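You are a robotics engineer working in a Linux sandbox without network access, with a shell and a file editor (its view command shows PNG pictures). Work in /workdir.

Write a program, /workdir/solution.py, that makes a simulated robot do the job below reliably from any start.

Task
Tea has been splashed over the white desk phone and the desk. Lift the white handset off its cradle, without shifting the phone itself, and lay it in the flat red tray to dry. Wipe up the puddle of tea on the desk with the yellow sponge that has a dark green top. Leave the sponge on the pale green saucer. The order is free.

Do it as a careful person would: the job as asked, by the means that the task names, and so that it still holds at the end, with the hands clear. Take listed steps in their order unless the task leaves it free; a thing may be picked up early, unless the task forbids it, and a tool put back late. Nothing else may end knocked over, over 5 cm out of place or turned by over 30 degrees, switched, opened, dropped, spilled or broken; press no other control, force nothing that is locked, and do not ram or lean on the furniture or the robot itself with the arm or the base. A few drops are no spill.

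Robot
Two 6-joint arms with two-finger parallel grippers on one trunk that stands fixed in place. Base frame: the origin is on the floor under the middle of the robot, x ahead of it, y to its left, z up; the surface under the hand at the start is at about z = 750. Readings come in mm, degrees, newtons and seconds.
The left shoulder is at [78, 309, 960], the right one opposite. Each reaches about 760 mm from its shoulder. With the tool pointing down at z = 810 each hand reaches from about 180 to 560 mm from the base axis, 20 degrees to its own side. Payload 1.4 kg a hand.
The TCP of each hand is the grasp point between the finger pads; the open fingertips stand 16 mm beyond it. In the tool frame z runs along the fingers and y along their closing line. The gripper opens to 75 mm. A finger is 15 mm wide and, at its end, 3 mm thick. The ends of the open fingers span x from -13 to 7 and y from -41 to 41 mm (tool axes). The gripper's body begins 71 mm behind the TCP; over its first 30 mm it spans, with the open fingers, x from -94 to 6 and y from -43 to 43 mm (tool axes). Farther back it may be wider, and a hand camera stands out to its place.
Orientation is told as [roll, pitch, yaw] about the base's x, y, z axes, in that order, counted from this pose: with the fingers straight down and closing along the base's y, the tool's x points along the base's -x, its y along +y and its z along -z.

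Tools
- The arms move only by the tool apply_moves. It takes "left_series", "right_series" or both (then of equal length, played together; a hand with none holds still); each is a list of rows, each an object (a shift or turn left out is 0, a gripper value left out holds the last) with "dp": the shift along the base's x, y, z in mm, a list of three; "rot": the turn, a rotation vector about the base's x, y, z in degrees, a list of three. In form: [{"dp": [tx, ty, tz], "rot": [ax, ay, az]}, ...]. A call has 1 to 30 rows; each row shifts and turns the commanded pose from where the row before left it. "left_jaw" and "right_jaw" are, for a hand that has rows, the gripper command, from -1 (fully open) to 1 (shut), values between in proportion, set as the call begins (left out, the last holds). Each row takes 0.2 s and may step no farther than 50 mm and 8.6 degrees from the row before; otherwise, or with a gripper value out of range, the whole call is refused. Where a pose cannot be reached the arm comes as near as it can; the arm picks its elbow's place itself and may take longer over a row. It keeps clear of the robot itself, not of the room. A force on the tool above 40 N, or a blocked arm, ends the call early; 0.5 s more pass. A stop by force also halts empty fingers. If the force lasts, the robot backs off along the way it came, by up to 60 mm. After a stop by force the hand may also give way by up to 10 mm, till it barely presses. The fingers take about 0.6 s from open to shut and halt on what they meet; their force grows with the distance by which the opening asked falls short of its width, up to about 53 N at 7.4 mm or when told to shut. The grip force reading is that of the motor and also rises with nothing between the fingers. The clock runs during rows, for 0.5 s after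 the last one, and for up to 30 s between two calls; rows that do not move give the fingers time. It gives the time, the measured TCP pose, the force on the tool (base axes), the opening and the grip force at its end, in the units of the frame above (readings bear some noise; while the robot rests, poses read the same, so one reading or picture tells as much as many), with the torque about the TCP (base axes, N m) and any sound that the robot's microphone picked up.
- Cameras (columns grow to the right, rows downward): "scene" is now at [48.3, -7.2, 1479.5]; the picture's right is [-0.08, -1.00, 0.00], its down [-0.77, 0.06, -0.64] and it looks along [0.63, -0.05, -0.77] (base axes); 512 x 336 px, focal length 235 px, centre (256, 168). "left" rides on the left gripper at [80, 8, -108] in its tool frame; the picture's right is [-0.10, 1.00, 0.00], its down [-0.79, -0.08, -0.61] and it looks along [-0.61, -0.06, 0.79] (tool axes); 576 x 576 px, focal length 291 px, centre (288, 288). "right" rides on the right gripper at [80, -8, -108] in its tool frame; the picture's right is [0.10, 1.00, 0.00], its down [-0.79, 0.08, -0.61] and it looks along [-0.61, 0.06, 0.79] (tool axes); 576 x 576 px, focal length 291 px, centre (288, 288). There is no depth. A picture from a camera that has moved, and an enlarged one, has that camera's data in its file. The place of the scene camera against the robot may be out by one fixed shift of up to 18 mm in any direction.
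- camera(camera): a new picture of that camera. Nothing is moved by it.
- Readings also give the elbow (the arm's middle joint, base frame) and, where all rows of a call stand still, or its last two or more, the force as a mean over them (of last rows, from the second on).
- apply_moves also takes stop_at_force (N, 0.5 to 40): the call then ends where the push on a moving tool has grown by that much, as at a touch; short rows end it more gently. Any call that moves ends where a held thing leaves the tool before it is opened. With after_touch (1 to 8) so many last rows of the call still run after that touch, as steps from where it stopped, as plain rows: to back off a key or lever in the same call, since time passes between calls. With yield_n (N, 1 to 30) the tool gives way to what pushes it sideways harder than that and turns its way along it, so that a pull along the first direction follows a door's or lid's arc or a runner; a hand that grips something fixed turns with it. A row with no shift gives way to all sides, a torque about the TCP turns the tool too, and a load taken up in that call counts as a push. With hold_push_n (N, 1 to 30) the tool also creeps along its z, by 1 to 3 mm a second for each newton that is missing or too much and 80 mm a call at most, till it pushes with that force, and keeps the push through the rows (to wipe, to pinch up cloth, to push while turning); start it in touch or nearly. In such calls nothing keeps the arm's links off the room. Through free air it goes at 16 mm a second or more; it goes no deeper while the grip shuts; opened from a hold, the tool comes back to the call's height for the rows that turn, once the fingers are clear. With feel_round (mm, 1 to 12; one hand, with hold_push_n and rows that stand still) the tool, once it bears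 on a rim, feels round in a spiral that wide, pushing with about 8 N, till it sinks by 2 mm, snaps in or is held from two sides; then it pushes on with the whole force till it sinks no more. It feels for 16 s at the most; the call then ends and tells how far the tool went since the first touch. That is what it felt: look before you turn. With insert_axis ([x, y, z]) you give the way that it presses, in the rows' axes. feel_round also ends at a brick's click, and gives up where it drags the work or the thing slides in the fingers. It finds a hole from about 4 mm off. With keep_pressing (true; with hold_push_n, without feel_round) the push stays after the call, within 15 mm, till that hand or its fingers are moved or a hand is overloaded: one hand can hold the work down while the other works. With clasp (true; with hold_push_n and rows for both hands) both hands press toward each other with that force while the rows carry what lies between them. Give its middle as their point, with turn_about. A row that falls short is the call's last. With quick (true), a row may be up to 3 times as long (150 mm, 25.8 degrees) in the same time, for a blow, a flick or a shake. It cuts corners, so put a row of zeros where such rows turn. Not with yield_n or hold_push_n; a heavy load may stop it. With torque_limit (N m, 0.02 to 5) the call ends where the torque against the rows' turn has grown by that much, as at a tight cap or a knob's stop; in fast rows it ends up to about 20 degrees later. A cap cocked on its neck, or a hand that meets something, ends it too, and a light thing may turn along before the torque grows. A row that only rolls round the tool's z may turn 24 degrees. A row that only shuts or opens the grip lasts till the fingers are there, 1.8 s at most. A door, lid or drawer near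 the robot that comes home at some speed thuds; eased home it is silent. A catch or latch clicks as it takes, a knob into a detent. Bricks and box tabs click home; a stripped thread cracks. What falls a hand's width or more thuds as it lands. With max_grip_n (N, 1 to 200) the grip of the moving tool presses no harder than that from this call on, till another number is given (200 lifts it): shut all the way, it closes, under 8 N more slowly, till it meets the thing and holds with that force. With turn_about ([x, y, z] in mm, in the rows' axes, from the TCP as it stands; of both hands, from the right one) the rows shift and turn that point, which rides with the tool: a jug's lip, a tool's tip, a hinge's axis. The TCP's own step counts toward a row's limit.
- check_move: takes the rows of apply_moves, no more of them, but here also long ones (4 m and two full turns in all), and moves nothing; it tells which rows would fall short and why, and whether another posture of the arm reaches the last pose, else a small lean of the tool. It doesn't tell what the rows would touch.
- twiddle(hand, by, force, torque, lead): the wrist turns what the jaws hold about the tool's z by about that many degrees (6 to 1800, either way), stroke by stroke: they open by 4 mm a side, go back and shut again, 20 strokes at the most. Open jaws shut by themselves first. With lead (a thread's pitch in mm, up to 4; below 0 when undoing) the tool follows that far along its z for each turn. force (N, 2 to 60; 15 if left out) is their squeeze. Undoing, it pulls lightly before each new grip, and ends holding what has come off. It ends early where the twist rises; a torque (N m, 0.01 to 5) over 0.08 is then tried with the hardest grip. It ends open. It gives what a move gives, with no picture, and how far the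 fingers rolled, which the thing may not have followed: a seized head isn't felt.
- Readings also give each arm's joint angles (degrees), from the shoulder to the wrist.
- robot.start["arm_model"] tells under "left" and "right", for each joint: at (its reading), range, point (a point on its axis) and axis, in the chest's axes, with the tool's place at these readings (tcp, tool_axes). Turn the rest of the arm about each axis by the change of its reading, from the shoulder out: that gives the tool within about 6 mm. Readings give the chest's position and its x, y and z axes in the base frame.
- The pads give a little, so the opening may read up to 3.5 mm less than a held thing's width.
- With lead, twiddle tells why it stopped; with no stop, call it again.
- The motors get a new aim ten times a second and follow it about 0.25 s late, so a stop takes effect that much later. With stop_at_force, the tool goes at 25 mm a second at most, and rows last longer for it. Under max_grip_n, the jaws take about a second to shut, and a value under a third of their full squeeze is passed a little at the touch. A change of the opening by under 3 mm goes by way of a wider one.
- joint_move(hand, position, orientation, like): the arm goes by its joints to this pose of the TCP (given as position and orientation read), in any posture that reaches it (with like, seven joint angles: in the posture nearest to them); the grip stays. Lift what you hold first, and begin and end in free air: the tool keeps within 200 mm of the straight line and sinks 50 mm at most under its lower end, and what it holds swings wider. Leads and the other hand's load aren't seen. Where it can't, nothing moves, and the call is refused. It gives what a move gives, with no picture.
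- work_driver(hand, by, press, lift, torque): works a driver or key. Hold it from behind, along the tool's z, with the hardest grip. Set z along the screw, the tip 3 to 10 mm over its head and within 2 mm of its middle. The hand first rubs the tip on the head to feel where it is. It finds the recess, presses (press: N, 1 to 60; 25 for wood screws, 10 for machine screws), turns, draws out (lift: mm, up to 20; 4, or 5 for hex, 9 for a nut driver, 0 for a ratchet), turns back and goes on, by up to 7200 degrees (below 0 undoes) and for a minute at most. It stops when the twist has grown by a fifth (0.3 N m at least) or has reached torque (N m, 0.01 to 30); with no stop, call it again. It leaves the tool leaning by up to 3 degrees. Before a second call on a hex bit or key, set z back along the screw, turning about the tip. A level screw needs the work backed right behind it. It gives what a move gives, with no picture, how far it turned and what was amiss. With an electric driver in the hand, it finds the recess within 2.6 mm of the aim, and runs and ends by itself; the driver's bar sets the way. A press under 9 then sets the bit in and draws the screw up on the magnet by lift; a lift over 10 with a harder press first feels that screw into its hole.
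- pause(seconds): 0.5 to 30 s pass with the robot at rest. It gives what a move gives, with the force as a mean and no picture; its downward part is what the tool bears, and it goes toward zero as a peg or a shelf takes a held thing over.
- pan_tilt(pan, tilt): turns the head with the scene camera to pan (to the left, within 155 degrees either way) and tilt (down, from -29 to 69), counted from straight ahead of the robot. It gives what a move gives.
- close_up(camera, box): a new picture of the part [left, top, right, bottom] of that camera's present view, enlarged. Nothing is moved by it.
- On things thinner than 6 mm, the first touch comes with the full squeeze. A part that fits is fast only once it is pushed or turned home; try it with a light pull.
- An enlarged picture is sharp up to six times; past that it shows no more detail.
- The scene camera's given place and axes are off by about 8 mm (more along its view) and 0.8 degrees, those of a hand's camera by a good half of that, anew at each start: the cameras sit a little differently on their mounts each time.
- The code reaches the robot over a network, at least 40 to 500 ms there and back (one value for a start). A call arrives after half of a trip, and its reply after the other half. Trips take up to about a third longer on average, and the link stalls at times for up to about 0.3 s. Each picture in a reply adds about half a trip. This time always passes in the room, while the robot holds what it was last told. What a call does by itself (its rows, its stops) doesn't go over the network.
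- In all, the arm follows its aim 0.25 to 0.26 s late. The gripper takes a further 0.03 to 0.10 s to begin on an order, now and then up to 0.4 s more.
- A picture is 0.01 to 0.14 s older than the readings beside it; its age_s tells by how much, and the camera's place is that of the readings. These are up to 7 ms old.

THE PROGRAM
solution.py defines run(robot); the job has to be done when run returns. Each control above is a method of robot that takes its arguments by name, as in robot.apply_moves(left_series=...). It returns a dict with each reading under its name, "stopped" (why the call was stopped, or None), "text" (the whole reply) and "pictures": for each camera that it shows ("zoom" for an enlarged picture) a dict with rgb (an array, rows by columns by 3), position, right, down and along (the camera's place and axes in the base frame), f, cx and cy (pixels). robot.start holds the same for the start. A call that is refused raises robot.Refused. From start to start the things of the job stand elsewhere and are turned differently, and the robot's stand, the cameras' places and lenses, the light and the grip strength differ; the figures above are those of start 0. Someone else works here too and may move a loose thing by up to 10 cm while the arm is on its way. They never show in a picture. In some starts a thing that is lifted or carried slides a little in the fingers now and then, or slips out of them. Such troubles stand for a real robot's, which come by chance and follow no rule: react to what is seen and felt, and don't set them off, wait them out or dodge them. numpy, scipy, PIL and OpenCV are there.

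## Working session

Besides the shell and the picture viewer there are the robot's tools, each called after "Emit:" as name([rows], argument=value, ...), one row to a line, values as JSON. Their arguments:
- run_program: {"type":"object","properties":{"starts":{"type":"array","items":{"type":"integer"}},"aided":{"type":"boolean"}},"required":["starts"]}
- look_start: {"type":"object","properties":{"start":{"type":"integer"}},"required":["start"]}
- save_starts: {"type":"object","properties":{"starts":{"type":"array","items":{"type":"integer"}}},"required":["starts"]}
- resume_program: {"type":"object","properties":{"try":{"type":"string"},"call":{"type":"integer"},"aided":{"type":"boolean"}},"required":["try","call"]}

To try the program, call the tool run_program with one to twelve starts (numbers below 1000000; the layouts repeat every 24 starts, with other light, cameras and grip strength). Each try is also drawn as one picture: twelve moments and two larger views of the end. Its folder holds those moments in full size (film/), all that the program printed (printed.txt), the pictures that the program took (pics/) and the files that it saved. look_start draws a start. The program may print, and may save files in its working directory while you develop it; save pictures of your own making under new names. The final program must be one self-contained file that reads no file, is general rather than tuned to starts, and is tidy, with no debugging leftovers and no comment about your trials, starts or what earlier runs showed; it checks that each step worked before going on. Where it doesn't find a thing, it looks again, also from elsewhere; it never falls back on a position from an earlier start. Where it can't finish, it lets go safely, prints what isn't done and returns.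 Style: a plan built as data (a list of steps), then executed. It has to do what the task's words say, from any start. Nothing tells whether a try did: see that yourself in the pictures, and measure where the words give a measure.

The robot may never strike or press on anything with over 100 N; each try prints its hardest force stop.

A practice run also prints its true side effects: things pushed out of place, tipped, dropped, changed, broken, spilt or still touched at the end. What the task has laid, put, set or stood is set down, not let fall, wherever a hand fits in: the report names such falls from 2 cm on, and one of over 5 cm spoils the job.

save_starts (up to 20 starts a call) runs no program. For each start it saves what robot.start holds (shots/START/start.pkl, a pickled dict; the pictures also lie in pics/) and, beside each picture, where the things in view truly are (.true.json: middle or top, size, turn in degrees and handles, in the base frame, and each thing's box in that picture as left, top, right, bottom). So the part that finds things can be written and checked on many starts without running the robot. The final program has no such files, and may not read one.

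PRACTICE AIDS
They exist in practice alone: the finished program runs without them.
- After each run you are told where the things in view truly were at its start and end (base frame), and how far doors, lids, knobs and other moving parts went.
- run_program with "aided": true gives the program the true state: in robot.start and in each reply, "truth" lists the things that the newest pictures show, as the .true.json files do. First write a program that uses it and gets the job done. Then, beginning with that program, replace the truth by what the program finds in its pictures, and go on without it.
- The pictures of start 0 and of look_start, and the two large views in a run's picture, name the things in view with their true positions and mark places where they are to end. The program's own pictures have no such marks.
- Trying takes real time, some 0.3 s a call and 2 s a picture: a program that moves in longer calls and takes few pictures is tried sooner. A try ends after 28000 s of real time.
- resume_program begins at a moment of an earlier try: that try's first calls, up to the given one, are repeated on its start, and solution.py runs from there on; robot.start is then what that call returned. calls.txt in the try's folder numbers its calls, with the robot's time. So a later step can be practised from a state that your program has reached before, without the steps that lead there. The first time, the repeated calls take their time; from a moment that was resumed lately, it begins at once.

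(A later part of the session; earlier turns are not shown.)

View /workdir/dev/sheet0.png

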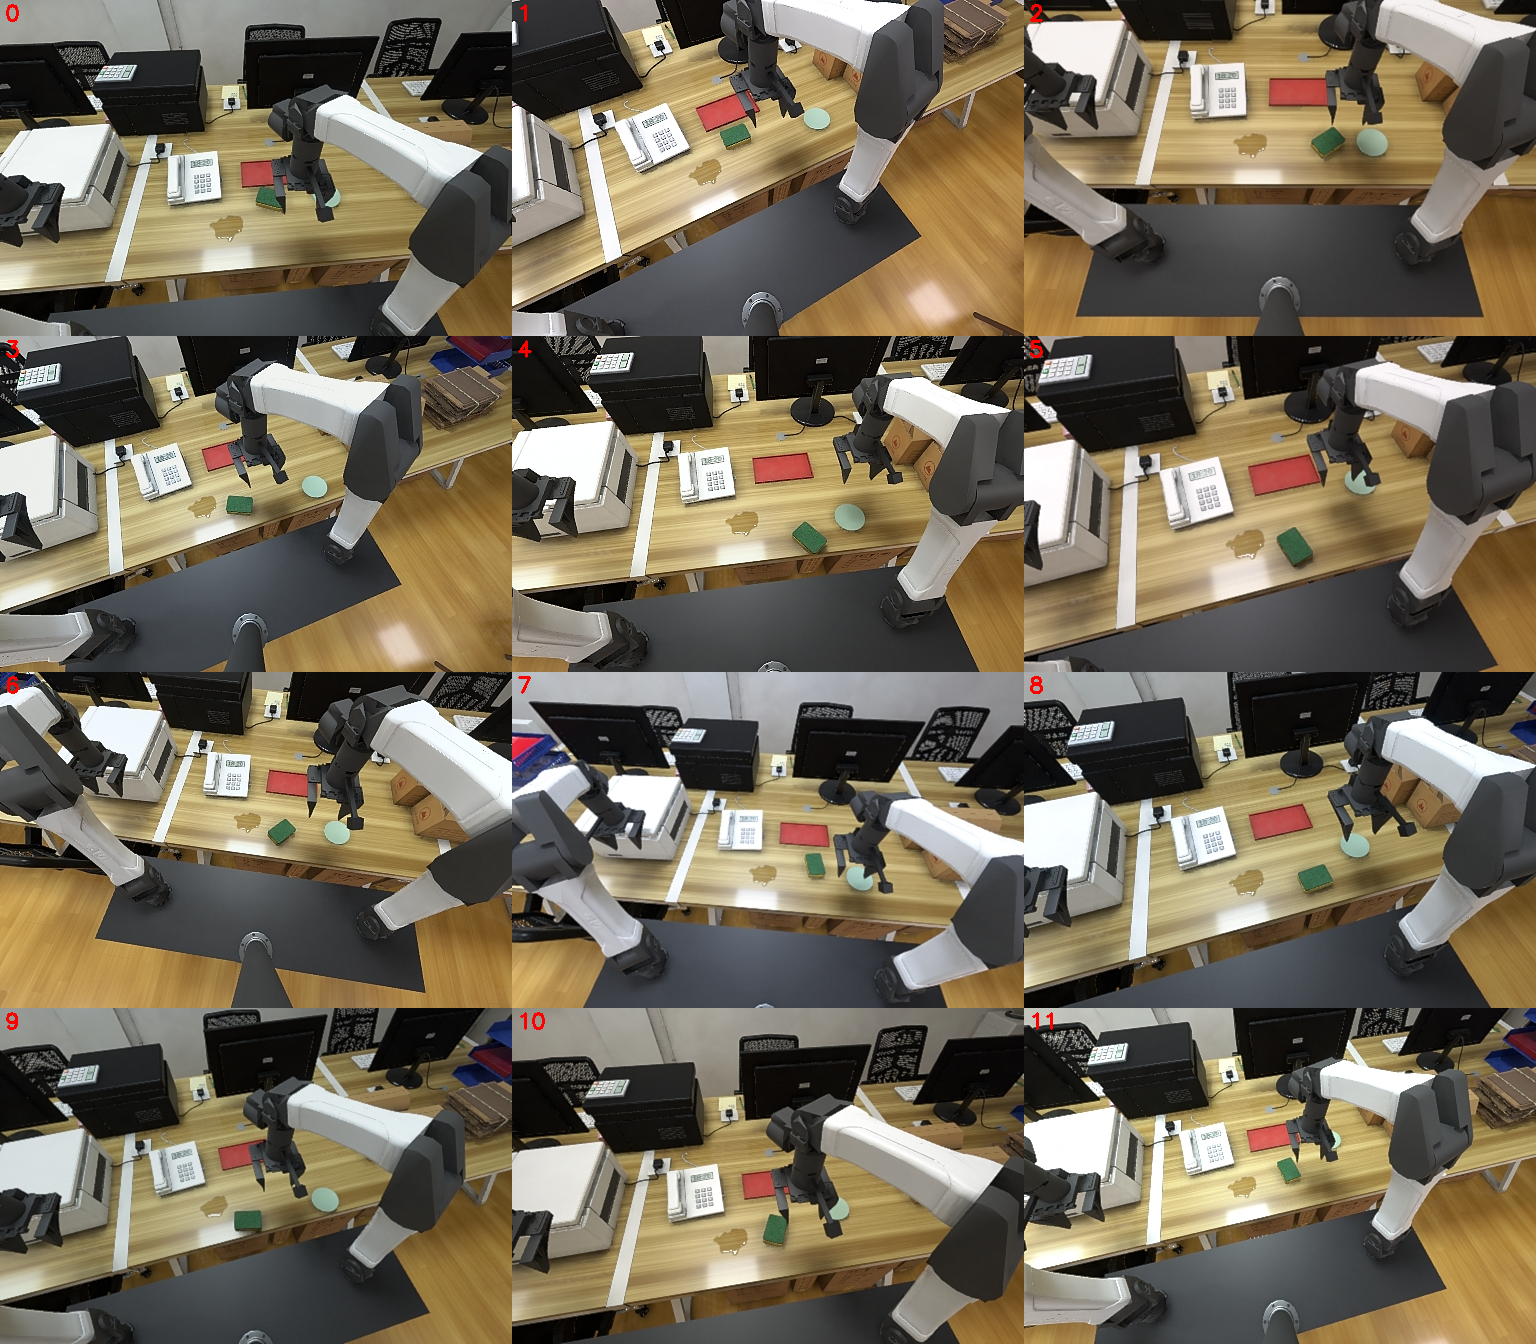

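View /workdir/dev/sheet1.png

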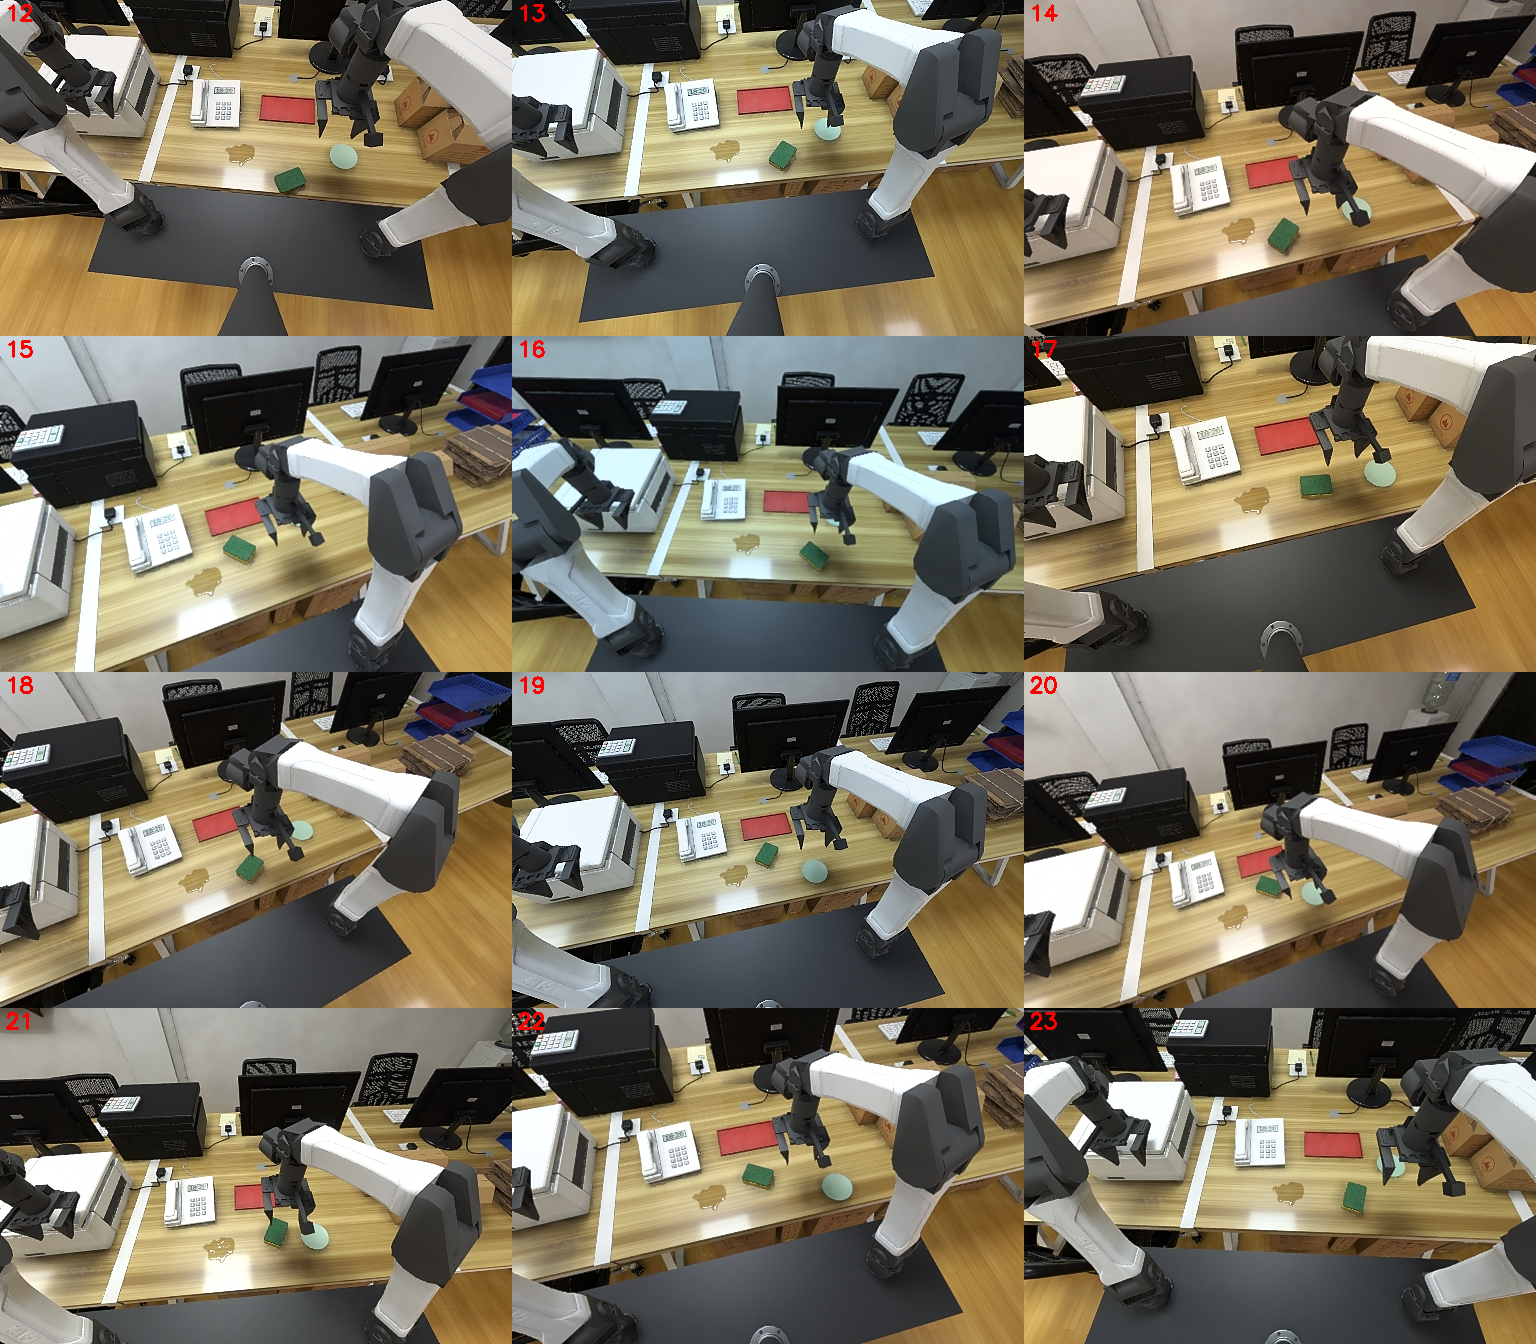

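```bash
cd /workdir; cat > dev/kin.py <<'E'
import numpy as np,pickle
from scipy.spatial.transform import Rotation as Rot
from scipy.optimize import least_squares
R0=np.diag([-1.,1,-1])
def rv(v): return Rot.from_rotvec(np.radians(v)).as_matrix()
class Arm:
    def __init__(s,start,side):
        m=start['arm_model'][side]; s.at=np.array(m['at']); s.rng=np.array(m['range']); s.pt=np.array(m['point']); s.ax=np.array(m['axis'])
        s.tcp=np.array(m['tcp']); s.R=np.array(m['tool_axes']).T; s.chest=np.array(start['chest position'])
        s.idx=[0,1,3,4,5,6]
    def fk(s,q):
        p=s.tcp.copy();R=s.R.copy()
        for k in range(5,-1,-1):
            j=s.idx[k]; M=rv(s.ax[j]/np.linalg.norm(s.ax[j])*(q[k]-s.at[j])); p=s.pt[j]+M@(p-s.pt[j]); R=M@R
        return p+s.chest,R
    def ik(s,p,R,q0=None):
        lo,hi=s.rng[s.idx].T
        def f(q):
            a,B=s.fk(q); return np.r_[a-p,3*np.degrees(Rot.from_matrix(B@R.T).as_rotvec())]
        q0=s.at[s.idx] if q0 is None else q0
        r=least_squares(f,q0,bounds=(lo,hi))
        return r.x,np.linalg.norm(r.fun)
def tool(yaw,lean=0,roll=0):
    return rv([0,0,yaw])@rv([roll,0,0])@rv([0,-lean,0])@R0
if __name__=='__main__':
    np.set_printoptions(precision=0,suppress=True)
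    s=pickle.load(open('shots/0/start.pkl','rb'))
    L,Rr=Arm(s,'left'),Arm(s,'right')
    print('left at handset')
    for y in (175,275):
        for lean in (0,13,25,35,45):
            for z in (811,880):
                q,e=L.ik(np.array([569,y,z]),tool(3,lean)); print(y,lean,z,q,round(e))
    print('left at tray')
    for y in (-170,-70):
        for lean in (35,45,60):
            q,e=L.ik(np.array([585,y+30,780]),tool(-78,lean)); print(y,lean,q,round(e))
    print('right at tray')
    for y in (-170,-70):
        for yaw in (90,80,-90):
          for lean in (0,15,30,45):
            out=[]
            for roll in (0,10,20):
                q,e=Rr.ik(np.array([595,y,778]),tool(yaw,lean,-roll*np.sign(yaw)*-1)); out.append((q,round(e)))
            print(y,yaw,lean,*out)
E
python3 dev/kin.py | sed 's/array//g'
```

```text
left at handset
175 0 811 [12. 80. 14. 80. 90. 16.] 22
175 0 880 [12. 72. 14. 85. 90. 16.] 32
175 13 811 [14. 66. 40. 61. 94. 16.] 0
175 13 880 [14. 72. 14. 82. 94. 16.] 2
175 25 811 [15. 51. 71. 34. 97. 16.] 0
175 25 880 [15. 47. 62. 47. 97. 16.] 0
175 35 811 [ 16.  44.  87.  15. 101.  16.] 0
175 35 880 [ 16.  38.  81.  28. 101.  16.] 0
175 45 811 [ 17.  40. 101.  -3. 104.  14.] 0
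175 45 880 [ 17.  32.  95.   9. 104.  14.] 0
275 0 811 [ 2. 80. 14. 83. 90.  5.] 15
275 0 880 [ 2. 72. 14. 88. 90.  5.] 25
275 13 811 [ 3. 60. 52. 55. 91.  6.] 0
275 13 880 [ 3. 60. 37. 70. 91.  6.] 0
275 25 811 [ 3. 47. 78. 30. 93.  6.] 0
275 25 880 [ 3. 43. 70. 43. 93.  6.] 0
275 35 811 [ 4. 40. 94. 11. 94.  5.] 0
275 35 880 [ 4. 34. 87. 24. 94.  5.] 0
275 45 811 [  4.  36. 107.  -8.  95.   5.] 0
275 45 880 [  4.  28. 102.   5.  95.   5.] 0
left at tray
-170 35 [ 37.  87.  14.  40.  69. -33.] 42
-170 45 [ 35.  88.  14.  35.  62. -31.] 24
-170 60 [ 33.  91.  14.  24.  52. -27.] 0
-70 35 [ 29.  85.  14.  53.  65. -42.] 12
-70 45 [ 27.  77.  33.  38.  57. -41.] 0
-70 60 [ 24.  68.  61.   6.  45. -35.] 0
right at tray
-170 90 0 (([ 18.,  84.,  14.,  78.,  90., -73.]), 17) (([ 17.,  84.,  14.,  81.,  87., -74.]), 40) (([ 17.,  84.,  14.,  85.,  85., -76.]), 64)
-170 90 15 (([ 14.,  83.,  14.,  77.,  75., -76.]), 8) (([ 13.,  83.,  14.,  81.,  73., -76.]), 32) (([ 12.,  83.,  14.,  83.,  71., -75.]), 55)
-170 90 30 (([  9.,  84.,  14.,  77.,  60., -79.]), 1) (([  9.,  84.,  14.,  80.,  59., -77.]), 24) (([  8.,  84.,  14.,  82.,  57., -75.]), 47)
-170 90 45 (([  5.,  79.,  28.,  69.,  45., -83.]), 0) (([  5.,  86.,  14.,  79.,  45., -79.]), 18) (([  4.,  86.,  14.,  80.,  43., -74.]), 39)
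-170 80 0 (([ 18.,  84.,  14.,  77.,  90., -63.]), 21) (([ 17.,  84.,  14.,  80.,  86., -65.]), 43) (([ 15.,  84.,  14.,  83.,  82., -66.]), 65)
-170 80 15 (([ 14.,  83.,  14.,  75.,  76., -66.]), 6) (([ 12.,  83.,  14.,  78.,  72., -66.]), 28) (([ 11.,  84.,  14.,  81.,  69., -65.]), 51)
-170 80 30 (([  9.,  71.,  39.,  59.,  62., -68.]), 0) (([  8.,  84.,  14.,  77.,  59., -67.]), 15) (([  7.,  84.,  14.,  79.,  56., -65.]), 37)
-170 80 45 (([  5.,  66.,  54.,  46.,  47., -69.]), 0) (([  4.,  86.,  14.,  75.,  44., -69.]), 3) (([  4.,  86.,  14.,  76.,  42., -64.]), 23)
-170 -90 0 (([ 9., 84., 14., 81., 90., 99.]), 5) (([  9.,  84.,  14.,  85.,  88., 100.]), 29) (([  8.,  84.,  14.,  88.,  86., 101.]), 52)
-170 -90 15 (([ 14.,  83.,  14.,  83., 104., 104.]), 13) (([ 13.,  83.,  14.,  86., 102., 103.]), 37) (([ 12.,  83.,  15.,  88., 100., 101.]), 61)
-170 -90 30 (([ 18.,  84.,  14.,  85., 118., 108.]), 24) (([ 17.,  84.,  14.,  88., 116., 105.]), 46) (([ 16.,  82.,  17.,  88., 114., 102.]), 69)
-170 -90 45 (([ 22.,  85.,  14.,  88., 132., 112.]), 37) (([ 21.,  84.,  15.,  88., 129., 106.]), 57) (([ 20.,  83.,  17.,  88., 128., 101.]), 77)
-70 90 0 (([ 27.,  84.,  14.,  72.,  90., -65.]), 39) (([ 26.,  84.,  14.,  75.,  86., -66.]), 61) (([ 25.,  84.,  14.,  78.,  82., -67.]), 83)
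-70 90 15 (([ 23.,  83.,  14.,  70.,  76., -66.]), 24) (([ 22.,  83.,  14.,  73.,  73., -65.]), 47) (([ 21.,  84.,  14.,  76.,  69., -64.]), 69)
-70 90 30 (([ 19.,  84.,  14.,  68.,  62., -67.]), 11) (([ 18.,  84.,  14.,  71.,  59., -65.]), 33) (([ 17.,  85.,  14.,  73.,  56., -62.]), 54)
-70 90 45 (([ 15.,  86.,  14.,  66.,  47., -69.]), 0) (([ 15.,  86.,  14.,  67.,  45., -65.]), 20) (([ 14.,  87.,  14.,  69.,  42., -60.]), 39)
-70 80 0 (([ 27.,  84.,  14.,  71.,  90., -55.]), 43) (([ 25.,  84.,  14.,  74.,  84., -56.]), 63) (([ 24.,  84.,  14.,  77.,  79., -57.]), 83)
-70 80 15 (([ 23.,  83.,  14.,  68.,  78., -55.]), 22) (([ 22.,  83.,  14.,  71.,  72., -55.]), 43) (([ 20.,  84.,  14.,  73.,  67., -54.]), 64)
-70 80 30 (([ 19.,  84.,  14.,  66.,  64., -57.]), 3) (([ 18.,  84.,  14.,  68.,  60., -55.]), 23) (([ 17.,  85.,  14.,  70.,  55., -52.]), 43)
-70 80 45 (([ 16.,  69.,  49.,  39.,  50., -56.]), 0) (([ 14.,  86.,  14.,  64.,  46., -54.]), 5) (([ 14.,  87.,  14.,  65.,  42., -50.]), 23)
-70 -90 0 (([ 19.,  84.,  14.,  77.,  90., 110.]), 19) (([ 18.,  84.,  14.,  80.,  87., 111.]), 42) (([ 17.,  85.,  14.,  84.,  83., 111.]), 64)
-70 -90 15 (([ 23.,  83.,  14.,  80., 104., 113.]), 33) (([ 22.,  83.,  14.,  83., 100., 112.]), 55) (([ 21.,  84.,  14.,  85.,  96., 111.]), 78)
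-70 -90 30 (([ 27.,  84.,  14.,  82., 117., 116.]), 49) (([ 26.,  84.,  14.,  84., 113., 113.]), 70) (([ 25.,  84.,  14.,  87., 110., 110.]), 92)
-70 -90 45 (([ 30.,  85.,  14.,  84., 129., 118.]), 67) (([ 29.,  85.,  14.,  86., 126., 113.]), 85) (([ 28.,  85.,  14.,  88., 124., 108.]), 104)
```

```bash
cd /workdir; cat > dev/k2.py <<'E'
import sys; sys.path.insert(0,'dev')
from kin import *
np.set_printoptions(precision=0,suppress=True)
s=pickle.load(open('shots/0/start.pkl','rb'))
L,Rr=Arm(s,'left'),Arm(s,'right')
print('right at tray')
for y in (-170,-70):
    for yaw in (90,82):
      for lean in (15,25,35):
        out=[]
        for roll in (-5,-10,-15):
            q,e=Rr.ik(np.array([595,y,778]),tool(yaw,lean,roll)); out.append((q,round(e)))
        print(y,yaw,lean,*out)
print('left')
for y in (-170,-120,-70):
    for lean in (30,38):
        out=[]
        for roll in (10,20,30):
            q,e=L.ik(np.array([588,y+30,780]),tool(-82,lean,roll)); out.append((q,round(e)))
        print(y,lean,*out)
E
python3 dev/k2.py | sed 's/array//g'
cat > solution.py <<'E'
import numpy as np, cv2, time
from scipy.spatial.transform import Rotation as Rot
R0=np.diag([-1.,1,-1])
def rv(v): return Rot.from_rotvec(np.radians(v)).as_matrix()
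def tool(yaw,lean=0,roll=0): return rv([0,0,yaw])@rv([roll,0,0])@rv([0,-lean,0])@R0
def pose(r,h): return np.array(r[h+'_position']), Rot.from_euler('xyz',r[h+'_orientation'],degrees=True).as_matrix()@R0
def run(robot):
    st={'r':robot.start}
    cmd={h:pose(robot.start,h) for h in('left','right')}
    def go(h,p,R,step=35,**kw):
        p0,Ra=cmd[h]; d=np.array(p,float)-p0; w=np.degrees(Rot.from_matrix(R@Ra.T).as_rotvec())
        n=int(max(1,np.ceil(np.linalg.norm(d)/step),np.ceil(np.linalg.norm(w)/7)))
        t=time.time()
        r=robot.apply_moves(**{h+'_series':[{'dp':list(d/n),'rot':list(w/n)}]*n},**kw)
        cmd[h]=(np.array(p,float),R); st['r']=r
        a,B=pose(r,h)
        print(h,p,'err',np.round(a-p,1),np.round(np.degrees(Rot.from_matrix(B@R.T).as_rotvec()),1),r['stopped'],r[h+'_contact_force'],list(r['pictures']),round(time.time()-t,1))
        return r
    r=go('right',[260,-400,1020],tool(0)); print(r['text']); print(r.keys())
    go('left',[280,438,1020],tool(0))
    r=robot.pan_tilt(pan=0,tilt=58); print(r['text'],list(r['pictures']))
    r=robot.camera(camera='scene'); print(r['text'])
    r=robot.close_up(camera='scene',box=[150,110,270,220]); print(r['text'],{k:(v if k!='rgb' else v.shape) for k,v in r['pictures']['zoom'].items()})
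    go('left',[400,230,980],tool(3,25))
    go('left',[500,225,920],tool(3,25))
    go('left',[550,225,880],tool(3,25))
    go('left',[550,225,880],tool(3,25))
    go('left',[550,225,880],tool(3,25))
    go('left',[400,230,980],tool(3,25))
    go('left',[350,350,1000],tool(0,0))
    go('right',[350,-100,950],tool(0,0))
    go('right',[380,30,900],tool(20,0))
    go('right',[450,130,880],tool(60,35))
E
```

```text
right at tray
-170 90 15 (([ 14.,  73.,  33.,  65.,  77., -76.]), 0) (([ 14.,  64.,  52.,  50.,  78., -76.]), 0) (([ 15.,  59.,  64.,  39.,  79., -75.]), 0)
-170 90 25 (([ 11.,  69.,  42.,  59.,  66., -78.]), 0) (([ 11.,  62.,  57.,  46.,  67., -78.]), 0) (([ 11.,  57.,  68.,  35.,  68., -78.]), 0)
-170 90 35 (([  8.,  68.,  47.,  55.,  56., -81.]), 0) (([  8.,  62.,  60.,  43.,  57., -81.]), 0) (([  8.,  57.,  70.,  33.,  57., -81.]), 0)
-170 82 15 (([ 14.,  72.,  36.,  62.,  78., -67.]), 0) (([ 15.,  64.,  52.,  48.,  80., -67.]), 0) (([ 15.,  59.,  64.,  38.,  82., -67.]), 0)
-170 82 25 (([ 11.,  66.,  49.,  52.,  68., -69.]), 0) (([ 12.,  60.,  61.,  41.,  70., -69.]), 0) (([ 12.,  56.,  71.,  30.,  72., -69.]), 0)
-170 82 35 (([  8.,  63.,  57.,  45.,  58., -71.]), 0) (([  9.,  58.,  67.,  34.,  59., -71.]), 0) (([  9.,  54.,  76.,  25.,  61., -71.]), 0)
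-70 90 15 (([ 24.,  83.,  14.,  69.,  78., -66.]), 13) (([ 24.,  84.,  14.,  67.,  80., -66.]), 1) (([ 25.,  69.,  43.,  48.,  83., -66.]), 0)
-70 90 25 (([ 21.,  84.,  14.,  68.,  69., -67.]), 4) (([ 22.,  71.,  40.,  50.,  70., -67.]), 0) (([ 22.,  64.,  55.,  38.,  72., -68.]), 0)
-70 90 35 (([ 18.,  75.,  33.,  55.,  58., -69.]), 0) (([ 19.,  67.,  51.,  41.,  60., -69.]), 0) (([ 19.,  62.,  62.,  30.,  62., -69.]), 0)
-70 82 15 (([ 24.,  83.,  14.,  67.,  80., -57.]), 12) (([ 25.,  84.,  14.,  66.,  83., -57.]), 2) (([ 26.,  70.,  41.,  48.,  86., -58.]), 0)
-70 82 25 (([ 21.,  81.,  18.,  63.,  71., -59.]), 0) (([ 22.,  69.,  45.,  45.,  73., -59.]), 0) (([ 23.,  63.,  57.,  34.,  76., -59.]), 0)
-70 82 35 (([ 19.,  69.,  46.,  44.,  61., -59.]), 0) (([ 19.,  63.,  58.,  33.,  64., -60.]), 0) (([ 20.,  59.,  67.,  24.,  66., -60.]), 0)
left
-170 30 (([ 39.,  87.,  14.,  40.,  77., -41.]), 39) (([ 41.,  88.,  14.,  38.,  84., -45.]), 24) (([ 43.,  89.,  14.,  34.,  91., -48.]), 9)
-170 38 (([ 38.,  88.,  14.,  37.,  71., -40.]), 26) (([ 39.,  88.,  14.,  35.,  77., -45.]), 11) (([ 41.,  81.,  31.,  22.,  84., -49.]), 0)
-120 30 (([ 35.,  86.,  14.,  47.,  75., -45.]), 21) (([ 37.,  86.,  14.,  44.,  82., -48.]), 4) (([ 39.,  73.,  45.,  21.,  89., -51.]), 0)
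-120 38 (([ 34.,  86.,  14.,  44.,  69., -45.]), 9) (([ 35.,  75.,  39.,  26.,  75., -48.]), 0) (([ 37.,  68.,  58.,   8.,  81., -52.]), 0)
-70 30 (([ 31.,  85.,  14.,  53.,  73., -49.]), 5) (([ 33.,  70.,  47.,  30.,  80., -51.]), 0) (([ 35.,  63.,  64.,  12.,  86., -54.]), 0)
-70 38 (([ 29.,  75.,  36.,  37.,  66., -49.]), 0) (([ 31.,  65.,  59.,  17.,  72., -51.]), 0) (([ 33.,  61.,  72.,   2.,  78., -55.]), 0)
```

Emit:
run_program(starts=[0], aided=true)

```text
start 0: the program ran to its end; ended at 21 s after 15 calls; force stops 0; side effects: sponge was laid on the spill, not wiped over it; picture: runs/003_start0/film.png
truly, at the start (base frame, mm): cordless phone handset middle [569.0, 225.0, 811.0], turned -87.0 degrees; void card tray bed top [600.0, -120.0, 754.0], turned -90.0 degrees; sponge middle [474.0, -108.0, 766.0]; saucer middle [477.0, -310.0, 756.0], turned 61.0 degrees; white printer scanner lid middle [570.0, 558.0, 921.0], turned to -0.0 degrees (shut 0.0, open 80.0); white printer middle [568.0, 578.0, 841.0], turned -178.0 degrees; void card tray middle [600.0, -120.0, 756.0], turned -90.0 degrees; desk phone hash key middle [518.0, 105.0, 784.0], slid to -0.0 (shut 0.0, open 2.0); desk phone nine key middle [537.0, 106.0, 788.0], slid to -0.0 (shut 0.0, open 2.0); desk phone zero key middle [517.0, 126.0, 783.0], slid to -0.0 (shut 0.0, open 2.0); desk phone six key middle [556.0, 107.0, 792.0], slid to -0.0 (shut 0.0, open 2.0); desk phone eight key middle [536.0, 127.0, 788.0], slid to -0.0 (shut 0.0, open 2.0); desk phone star key middle [516.0, 147.0, 783.0], slid to -0.0 (shut 0.0, open 2.0); desk phone three key middle [575.0, 109.0, 797.0], slid to -0.0 (shut 0.0, open 2.0); desk phone five key middle [555.0, 128.0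, 792.0], slid to -0.0 (shut 0.0, open 2.0); desk phone seven key middle [535.0, 148.0, 787.0], slid to -0.0 (shut 0.0, open 2.0)
truly, at the end (base frame, mm): cordless phone handset middle [569.0, 225.0, 811.0], turned -87.0 degrees; void card tray bed top [600.0, -120.0, 754.0], turned -90.0 degrees; sponge middle [474.0, -108.0, 766.0]; desk phone zero key middle [517.0, 126.0, 783.0], slid to -0.0 (shut 0.0, open 2.0); desk phone hash key middle [518.0, 105.0, 784.0], slid to -0.0 (shut 0.0, open 2.0); desk phone star key middle [516.0, 147.0, 783.0], slid to -0.0 (shut 0.0, open 2.0); desk phone eight key middle [536.0, 127.0, 788.0], slid to -0.0 (shut 0.0, open 2.0); desk phone nine key middle [537.0, 106.0, 788.0], slid to -0.0 (shut 0.0, open 2.0); desk phone seven key middle [535.0, 148.0, 787.0], slid to -0.0 (shut 0.0, open 2.0); desk phone five key middle [555.0, 128.0, 792.0], slid to -0.0 (shut 0.0, open 2.0); desk phone six key middle [556.0, 107.0, 792.0], slid to -0.0 (shut 0.0, open 2.0); desk phone four key middle [553.0, 149.0, 791.0], slid to -0.0 (shut 0.0, open 2.0); desk phone two key middle [574.0, 130.0, 796.0], slid to -0.0 (shut 0.0, open 2.0); desk phone three key middle [575.0, 109.0, 797.0], slid to -0.0 (shut 0.0, open 2.0); desk phone one key middle [572.0, 151.0, 796.0], slid to -0.0 (shut 0.0, open 2.0); desk phone middle [578.0, 160.0, 787.0], turned -87.0 degrees
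truly, parts that move: white printer scanner lid turns from 0 (shut) to 80 (open) degrees: -0 at the start, -0 to -0 on the way, -0 at the end; desk phone hash key slides from 0 (shut) to 2 (open) mm: -0 at the start, -0 to -0 on the way, -0 at the end; desk phone nine key slides from 0 (shut) to 2 (open) mm: -0 at the start, -0 to -0 on the way, -0 at the end; desk phone zero key slides from 0 (shut) to 2 (open) mm: -0 at the start, -0 to -0 on the way, -0 at the end; desk phone six key slides from 0 (shut) to 2 (open) mm: -0 at the start, -0 to -0 on the way, -0 at the end; desk phone eight key slides from 0 (shut) to 2 (open) mm: -0 at the start, -0 to -0 on the way, -0 at the end; desk phone star key slides from 0 (shut) to 2 (open) mm: -0 at the start, -0 to -0 on the way, -0 at the end; desk phone three key slides from 0 (shut) to 2 (open) mm: -0 at the start, -0 to -0 on the way, -0 at the end
'text', 'time', 'left_position', 'left_orientation', 'left_contact_force', 'left_wrist_torque', 'left_finger_gap', 'left_finger_force', 'left_joint angles', 'left_elbow', 'right_position', 'right_orientation', 'right_contact_force', 'right_wrist_torque', 'right_finger_gap', 'right_finger_force', 'right_joint angles', 'right_elbow', "right joints allow a turn about the tool's z of", 'chest position', 'chest axes', 'head pan, tilt', 'truth', 'pictures'])
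left [280, 438, 1020] err [-1.2 -0.2  0.7] [ 0.5 -0.2  0.1] None [-4.8, -2.8, -3.2] [] 1.3
time: 4.4
left_position: [278.9, 437.9, 1020.7]
left_orientation: [0.6, -0.3, 0.1]
left_contact_force: [-3.8, -2.0, -1.9]
left_wrist_torque: [0.03, -0.01, 0.07]
left_finger_gap: 75.0
left_finger_force: 0.2
left_joint angles: [-27.5, 5.6, 0.0, 89.4, 84.5, 90.4, -27.4]
left_elbow: [99.8, 321.5, 1224.0]
right_position: [258.7, -401.0, 1019.0]
right_orientation: [-0.5, -0.1, -0.2]
right_contact_force: [-2.5, 1.8, -1.4]
right_wrist_torque: [-0.06, 0.0, -0.06]
right_finger_gap: 75.0
right_finger_force: 0.0
right_joint angles: [-22.3, -1.7, 0.0, 97.4, 84.1, 90.5, -22.1]
right_elbow: [70.3, -303.7, 1226.6]
chest position: [0.1, 0.0, 960.2]
chest axes: [[1.0, 0.0, 0.0], [0.0, 1.0, 0.0], [0.0, 0.0, 1.0]]
head pan, tilt: [-0.1, 58.0] []
taken
3.05 times; it has an f, cx and cy of its own {'position': array([  37.9,   -0. , 1467.8]), 'right': array([-0.001, -1.   ,  0.   ]), 'down': array([-8.483e-01,  8.000e-04, -5.296e-01]), 'along': array([ 5.296e-01, -5.000e-04, -8.483e-01]), 'f': 717.3, 'cx': 396.5, 'cy': 177.2, 'age_s': 0.019, 'rgb': (336, 512, 3)}
left [400, 230, 980] err [-0.6 -0.8  4.1] [-0.2 -0.5 -0.2] None [-3.0, 0.6, -0.7] [] 2.7
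left [500, 225, 920] err [-2.2 -0.5  1.2] [ 0.  -0.1  0.2] None [-7.8, 1.4, -1.0] [] 1.6
left [550, 225, 880] err [-3.8  0.2  2. ] [ 0.  -0.1  0.3] None [-9.5, 1.4, -0.9] [] 1.1
left [550, 225, 880] err [-3.8  0.4  1.7] [ 0.  -0.   0.3] None [-6.9, 0.6, -0.6] [] 1.0
left [550, 225, 880] err [-3.8  0.4  1.7] [ 0.  -0.   0.3] None [-6.2, 0.7, -0.7] [] 1.2
left [400, 230, 980] err [2.8 0.7 0.4] [-0.3 -0.3 -0.2] None [1.2, 1.1, -0.8] [] 2.8
left [350, 350, 1000] err [-2.3  0.5 -0.1] [ 0.2 -0.2  0.4] None [-3.8, -0.8, -2.8] [] 1.7
right [350, -100, 950] err [-2.2 -0.6  1.1] [ 0.7 -0.1  0.2] None [-5.8, -4.0, -2.5] [] 3.3
right [380, 30, 900] err [ 9.8  7.4 -1.6] [ 2.5 -2.6 -0.5] None [-10.2, -10.1, -4.2] [] 2.9
right [450, 130, 880] err [ 0.5 -1.7 -7.6] [-0.8  0.6 -0.8] None [4.0, 4.9, 0.2] [] 2.6
```

```bash
cd /workdir; ls -R runs/003_start0 | head -50; cat runs/003_start0/calls.txt | cut -c1-200; head -30 runs/003_start0/printed.txt | cut -c1-250
```

```text
runs/003_start0:
calls.txt
film
film.png
pics
printed.txt
solution.py

runs/003_start0/film:
00_0s.png
01_0s.png
02_4s.png
03_4s.png
04_4s.png
05_10s.png
06_10s.png
07_17s.png
08_17s.png
09_17s.png
10_21s.png
11_21s.png

runs/003_start0/pics:
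000_left.json
000_left.png
000_right.json
000_right.png
000_scene.json
000_scene.png
004_scene.json
004_scene.png
005_zoom.json
005_zoom.png
1 2.3 s apply_moves
2 3.1 s apply_moves
3 4.4 s pan_tilt
4 4.5 s camera
5 4.7 s close_up
6 7.0 s apply_moves
7 8.5 s apply_moves
8 9.5 s apply_moves
9 10.3 s apply_moves
10 11.2 s apply_moves
11 13.0 s apply_moves
12 14.4 s apply_moves
13 17.1 s apply_moves
14 19.0 s apply_moves
15 21.3 s apply_moves
right [260, -400, 1020] err [-1.3 -1.  -1.1] [-0.5  0.  -0.2] None [-2.5, 2.9, -2.6] [] 2.9
time: 2.3
left_position: [279.6, 438.5, 988.3]
left_orientation: [0.7, 0.0, 0.1]
left_contact_force: [-0.2, 0.1, -0.5]
left_wrist_torque: [0.01, 0.0, 0.0]
left_finger_gap: 75.0
left_finger_force: 0.0
left_joint angles: [-27.4, 5.2, 0.0, 97.2, 77.2, 90.6, -27.3]
left_elbow: [98.6, 321.4, 1223.1]
right_position: [258.7, -401.0, 1018.9]
right_orientation: [-0.5, 0.0, -0.2]
right_contact_force: [-2.5, 2.9, -2.6]
right_wrist_torque: [-0.05, 0.01, -0.08]
right_finger_gap: 75.0
right_finger_force: 0.1
right_joint angles: [-22.3, -1.7, 0.0, 97.4, 84.1, 90.5, -22.1]
right_elbow: [70.3, -303.7, 1226.6]
right joints allow a turn about the tool's z of: [150.0, -100.0]
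chest position: [0.1, 0.0, 960.2]
chest axes: [[1.0, 0.0, 0.0], [0.0, 1.0, 0.0], [0.0, 0.0, 1.0]]
head pan, tilt: [-4.4, 50.5]
dict_keys(['stopped', 'text', 'time', 'left_position', 'left_orientation', 'left_contact_force', 'left_wrist_torque', 'left_finger_gap', 'left_finger_force', 'left_joint angles', 'left_elbow', 'right_position', 'right_orientation', 'right_contact_for
left [280, 438, 1020] err [-1.2 -0.2  0.7] [ 0.5 -0.2  0.1] None [-4.8, -2.8, -3.2] [] 1.3
time: 4.4
left_position: [278.9, 437.9, 1020.7]
left_orientation: [0.6, -0.3, 0.1]
left_contact_force: [-3.8, -2.0, -1.9]
left_wrist_torque: [0.03, -0.01, 0.07]
left_finger_gap: 75.0
```

View /workdir/runs/003_start0/film.png

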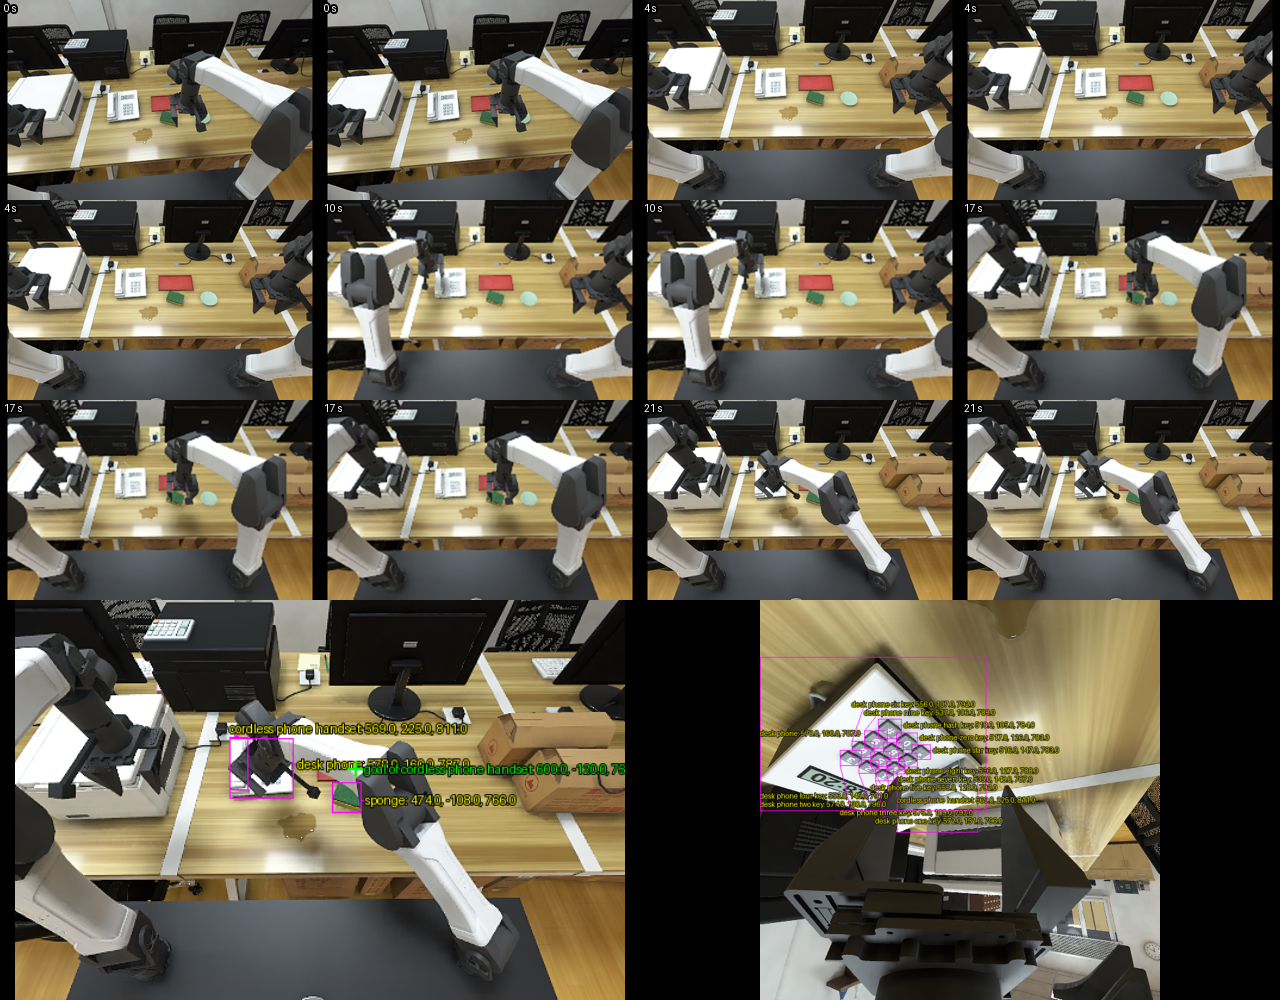

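```bash
cd /workdir; python3 - <<'E'
s=open('solution.py').read()
s=s[:s.index("    r=go('right',[260")]
s+='''    go('right',[260,-400,1020],tool(0))
    go('left',[280,438,1020],tool(0))
    r=robot.pan_tilt(pan=5,tilt=55)
    r=robot.camera(camera='scene')
    r=robot.close_up(camera='scene',box=[175,115,260,171])
    r=robot.close_up(camera='scene',box=[215,165,300,221])
    go('left',[400,230,950],tool(3,0)); robot.camera(camera='left')
    go('left',[480,225,900],tool(3,5)); robot.camera(camera='left')
    go('left',[540,225,880],tool(3,20)); robot.camera(camera='left')
    go('left',[560,225,850],tool(3,20)); robot.camera(camera='left')
    go('left',[500,225,900],tool(3,20))
    go('left',[500,300,880],tool(-50,10)); robot.camera(camera='left')
    go('left',[350,350,1000],tool(0,0))
    go('right',[380,-100,900],tool(0,0)); robot.camera(camera='right')
    go('right',[380,20,850],tool(20,5)); robot.camera(camera='right')
    go('right',[474,-108,830],tool(68,5)); robot.camera(camera='right')
    go('right',[590,-120,850],tool(85,25,-12)); robot.camera(camera='right')
'''
open('solution.py','w').write(s)
E
```

```text
(no output)
```

Emit:
run_program(starts=[0], aided=true)

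```text
start 0: the program ran to its end; ended at 26 s after 26 calls; force stops 0; side effects: sponge was laid on the spill, not wiped over it; picture: runs/004_start0/film.png
truly, at the start (base frame, mm): cordless phone handset middle [569.0, 225.0, 811.0], turned -87.0 degrees; void card tray bed top [600.0, -120.0, 754.0], turned -90.0 degrees; sponge middle [474.0, -108.0, 766.0]; saucer middle [477.0, -310.0, 756.0], turned 61.0 degrees; white printer scanner lid middle [570.0, 558.0, 921.0], turned to -0.0 degrees (shut 0.0, open 80.0); white printer middle [568.0, 578.0, 841.0], turned -178.0 degrees; void card tray middle [600.0, -120.0, 756.0], turned -90.0 degrees; desk phone hash key middle [518.0, 105.0, 784.0], slid to -0.0 (shut 0.0, open 2.0); desk phone nine key middle [537.0, 106.0, 788.0], slid to -0.0 (shut 0.0, open 2.0); desk phone zero key middle [517.0, 126.0, 783.0], slid to -0.0 (shut 0.0, open 2.0); desk phone six key middle [556.0, 107.0, 792.0], slid to -0.0 (shut 0.0, open 2.0); desk phone eight key middle [536.0, 127.0, 788.0], slid to -0.0 (shut 0.0, open 2.0); desk phone star key middle [516.0, 147.0, 783.0], slid to -0.0 (shut 0.0, open 2.0); desk phone three key middle [575.0, 109.0, 797.0], slid to -0.0 (shut 0.0, open 2.0); desk phone five key middle [555.0, 128.0, 792.0], slid to -0.0 (shut 0.0, open 2.0); desk phone seven key middle [535.0, 148.0, 787.0], slid to -0.0 (shut 0.0, open 2.0)
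truly, at the end (base frame, mm): cordless phone handset middle [569.0, 225.0, 811.0], turned -87.0 degrees; void card tray bed top [600.0, -120.0, 754.0], turned -90.0 degrees; sponge middle [474.0, -108.0, 766.0]; saucer middle [477.0, -310.0, 756.0], turned 61.0 degrees; void card tray middle [600.0, -120.0, 756.0], turned -90.0 degrees; desk phone three key middle [575.0, 109.0, 797.0], slid to -0.0 (shut 0.0, open 2.0); desk phone six key middle [556.0, 107.0, 792.0], slid to -0.0 (shut 0.0, open 2.0); desk phone nine key middle [537.0, 106.0, 788.0], slid to -0.0 (shut 0.0, open 2.0); desk phone hash key middle [518.0, 105.0, 784.0], slid to -0.0 (shut 0.0, open 2.0); sales monitor signal lead middle [809.0, -247.0, 810.0]; desk phone two key middle [574.0, 130.0, 796.0], slid to -0.0 (shut 0.0, open 2.0); desk phone five key middle [555.0, 128.0, 792.0], slid to -0.0 (shut 0.0, open 2.0); desk phone eight key middle [536.0, 127.0, 788.0], slid to -0.0 (shut 0.0, open 2.0); desk phone zero key middle [517.0, 126.0, 783.0], slid to -0.0 (shut 0.0, open 2.0); desk phone one key middle [572.0, 151.0, 796.0], slid to -0.0 (shut 0.0, open 2.0); desk phone four key middle [553.0, 149.0, 791.0], slid to -0.0 (shut 0.0, open 2.0)
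truly, parts that move: white printer scanner lid turns from 0 (shut) to 80 (open) degrees: -0 at the start, -0 to -0 on the way, -0 at the end; desk phone hash key slides from 0 (shut) to 2 (open) mm: -0 at the start, -0 to -0 on the way, -0 at the end; desk phone nine key slides from 0 (shut) to 2 (open) mm: -0 at the start, -0 to -0 on the way, -0 at the end; desk phone zero key slides from 0 (shut) to 2 (open) mm: -0 at the start, -0 to -0 on the way, -0 at the end; desk phone six key slides from 0 (shut) to 2 (open) mm: -0 at the start, -0 to -0 on the way, -0 at the end; desk phone eight key slides from 0 (shut) to 2 (open) mm: -0 at the start, -0 to -0 on the way, -0 at the end; desk phone star key slides from 0 (shut) to 2 (open) mm: -0 at the start, -0 to -0 on the way, -0 at the end; desk phone three key slides from 0 (shut) to 2 (open) mm: -0 at the start, -0 to -0 on the way, -0 at the end
right [260, -400, 1020] err [-1.3 -1.  -1.1] [-0.5  0.  -0.2] None [-2.5, 2.9, -2.6] [] 3.1
left [280, 438, 1020] err [-1.2 -0.2  0.7] [ 0.5 -0.2  0.1] None [-4.8, -2.8, -3.2] [] 1.1
left [400, 230, 950] err [-3.5 -0.3  1. ] [-0.2 -0.  -0.3] None [-6.2, 1.4, -2.4] [] 2.8
left [480, 225, 900] err [-1.7 -2.2  2.1] [-0.2 -0.3 -0.1] None [-6.2, 0.0, -1.8] [] 1.4
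left [540, 225, 880] err [ 0.2 -2.1  2. ] [-0.3 -0.1 -0. ] None [-4.3, 1.0, 0.0] [] 1.7
left [560, 225, 850] err [-3.6 -1.3  1.4] [-0.1  0.4  0.1] None [-7.5, 1.3, -0.8] [] 1.7
left [500, 225, 900] err [ 3.2  0.5 -2.7] [-0.1  0.1 -0.2] None [6.5, -1.2, 0.4] [] 2.0
left [500, 300, 880] err [-0.6 -0.5  2.5] [ 0.1 -0.3  0.3] None [-8.0, -0.2, -0.9] [] 2.4
left [350, 350, 1000] err [ 2.  -1.2 -2.4] [-0.2  0.1 -0.7] None [7.2, 1.4, 2.3] [] 2.8
right [380, -100, 900] err [-1.4 -0.4  1.5] [ 0.7 -0.2  0.1] None [-7.7, -5.4, -0.9] [] 3.1
right [380, 20, 850] err [-0.7  0.1  3.4] [ 0.3 -0.2 -0.8] None [-6.6, -7.7, -0.9] [] 2.3
right [474, -108, 830] err [-0.4  0.   5.1] [-0.2 -0.9 -0.4] None [-9.2, -4.9, 0.9] [] 3.1
right [590, -120, 850] err [-1.1 -1.   4.1] [-0.1 -0.5 -0.5] None [-13.4, -3.3, -0.1] [] 2.8
```

```bash
cd /workdir; cat > dev/m.py <<'E'
import sys,cv2,numpy as np,glob,os
# usage: m.py out cols size files...
out,cols,size=sys.argv[1],int(sys.argv[2]),int(sys.argv[3])
ims=[]
for f in sys.argv[4:]:
    im=cv2.imread(f); k=size/im.shape[1]; im=cv2.resize(im,None,fx=k,fy=k,interpolation=cv2.INTER_AREA if k<1 else cv2.INTER_CUBIC)
    p=f.split('/'); lab=(p[1].split('_',1)[-1]+' ' if len(p)>2 else '')+p[-1][:-4]
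    cv2.putText(im,lab,(3,14),0,0.45,(0,0,255),1); ims.append(im)
H=max(i.shape[0] for i in ims)
ims=[cv2.copyMakeBorder(i,0,H-i.shape[0],0,size-i.shape[1],0) for i in ims]
while len(ims)%cols: ims.append(np.zeros_like(ims[0]))
cv2.imwrite(out,np.vstack([np.hstack(ims[i:i+cols]) for i in range(0,len(ims),cols)]))
E
ls runs/004_start0/pics; P=runs/004_start0/pics; python3 dev/m.py dev/a.png 3 512 $P/00[4-6]*.png $P/0{08,10,12,14,17}*.png $P/020*.png;  python3 dev/m.py dev/b.png 3 512 $P/02[246]*.png
```

```text
000_left.json
000_left.png
000_right.json
000_right.png
000_scene.json
000_scene.png
004_scene.json
004_scene.png
005_zoom.json
005_zoom.png
006_zoom.json
006_zoom.png
008_left.json
008_left.png
010_left.json
010_left.png
013_left.json
013_left.png
015_left.json
015_left.png
018_left.json
018_left.png
022_right.json
022_right.png
025_right.json
025_right.png
027_right.json
027_right.png
029_right.json
029_right.png[ WARN:0@0.260] global loadsave.cpp:275 findDecoder imread_('runs/004_start0/pics/012*.png'): can't open/read file: check file path/integrity
Traceback (most recent call last):
  File "/workdir/dev/m.py", line 6, in <module>
    im=cv2.imread(f); k=size/im.shape[1]; im=cv2.resize(im,None,fx=k,fy=k,interpolation=cv2.INTER_AREA if k<1 else cv2.INTER_CUBIC)
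                             ^^^^^^^^
AttributeError: 'NoneType' object has no attribute 'shape'
```

View /workdir/dev/a.png

```text
The path /workdir/dev/a.png does not exist. Please provide a valid path.
```

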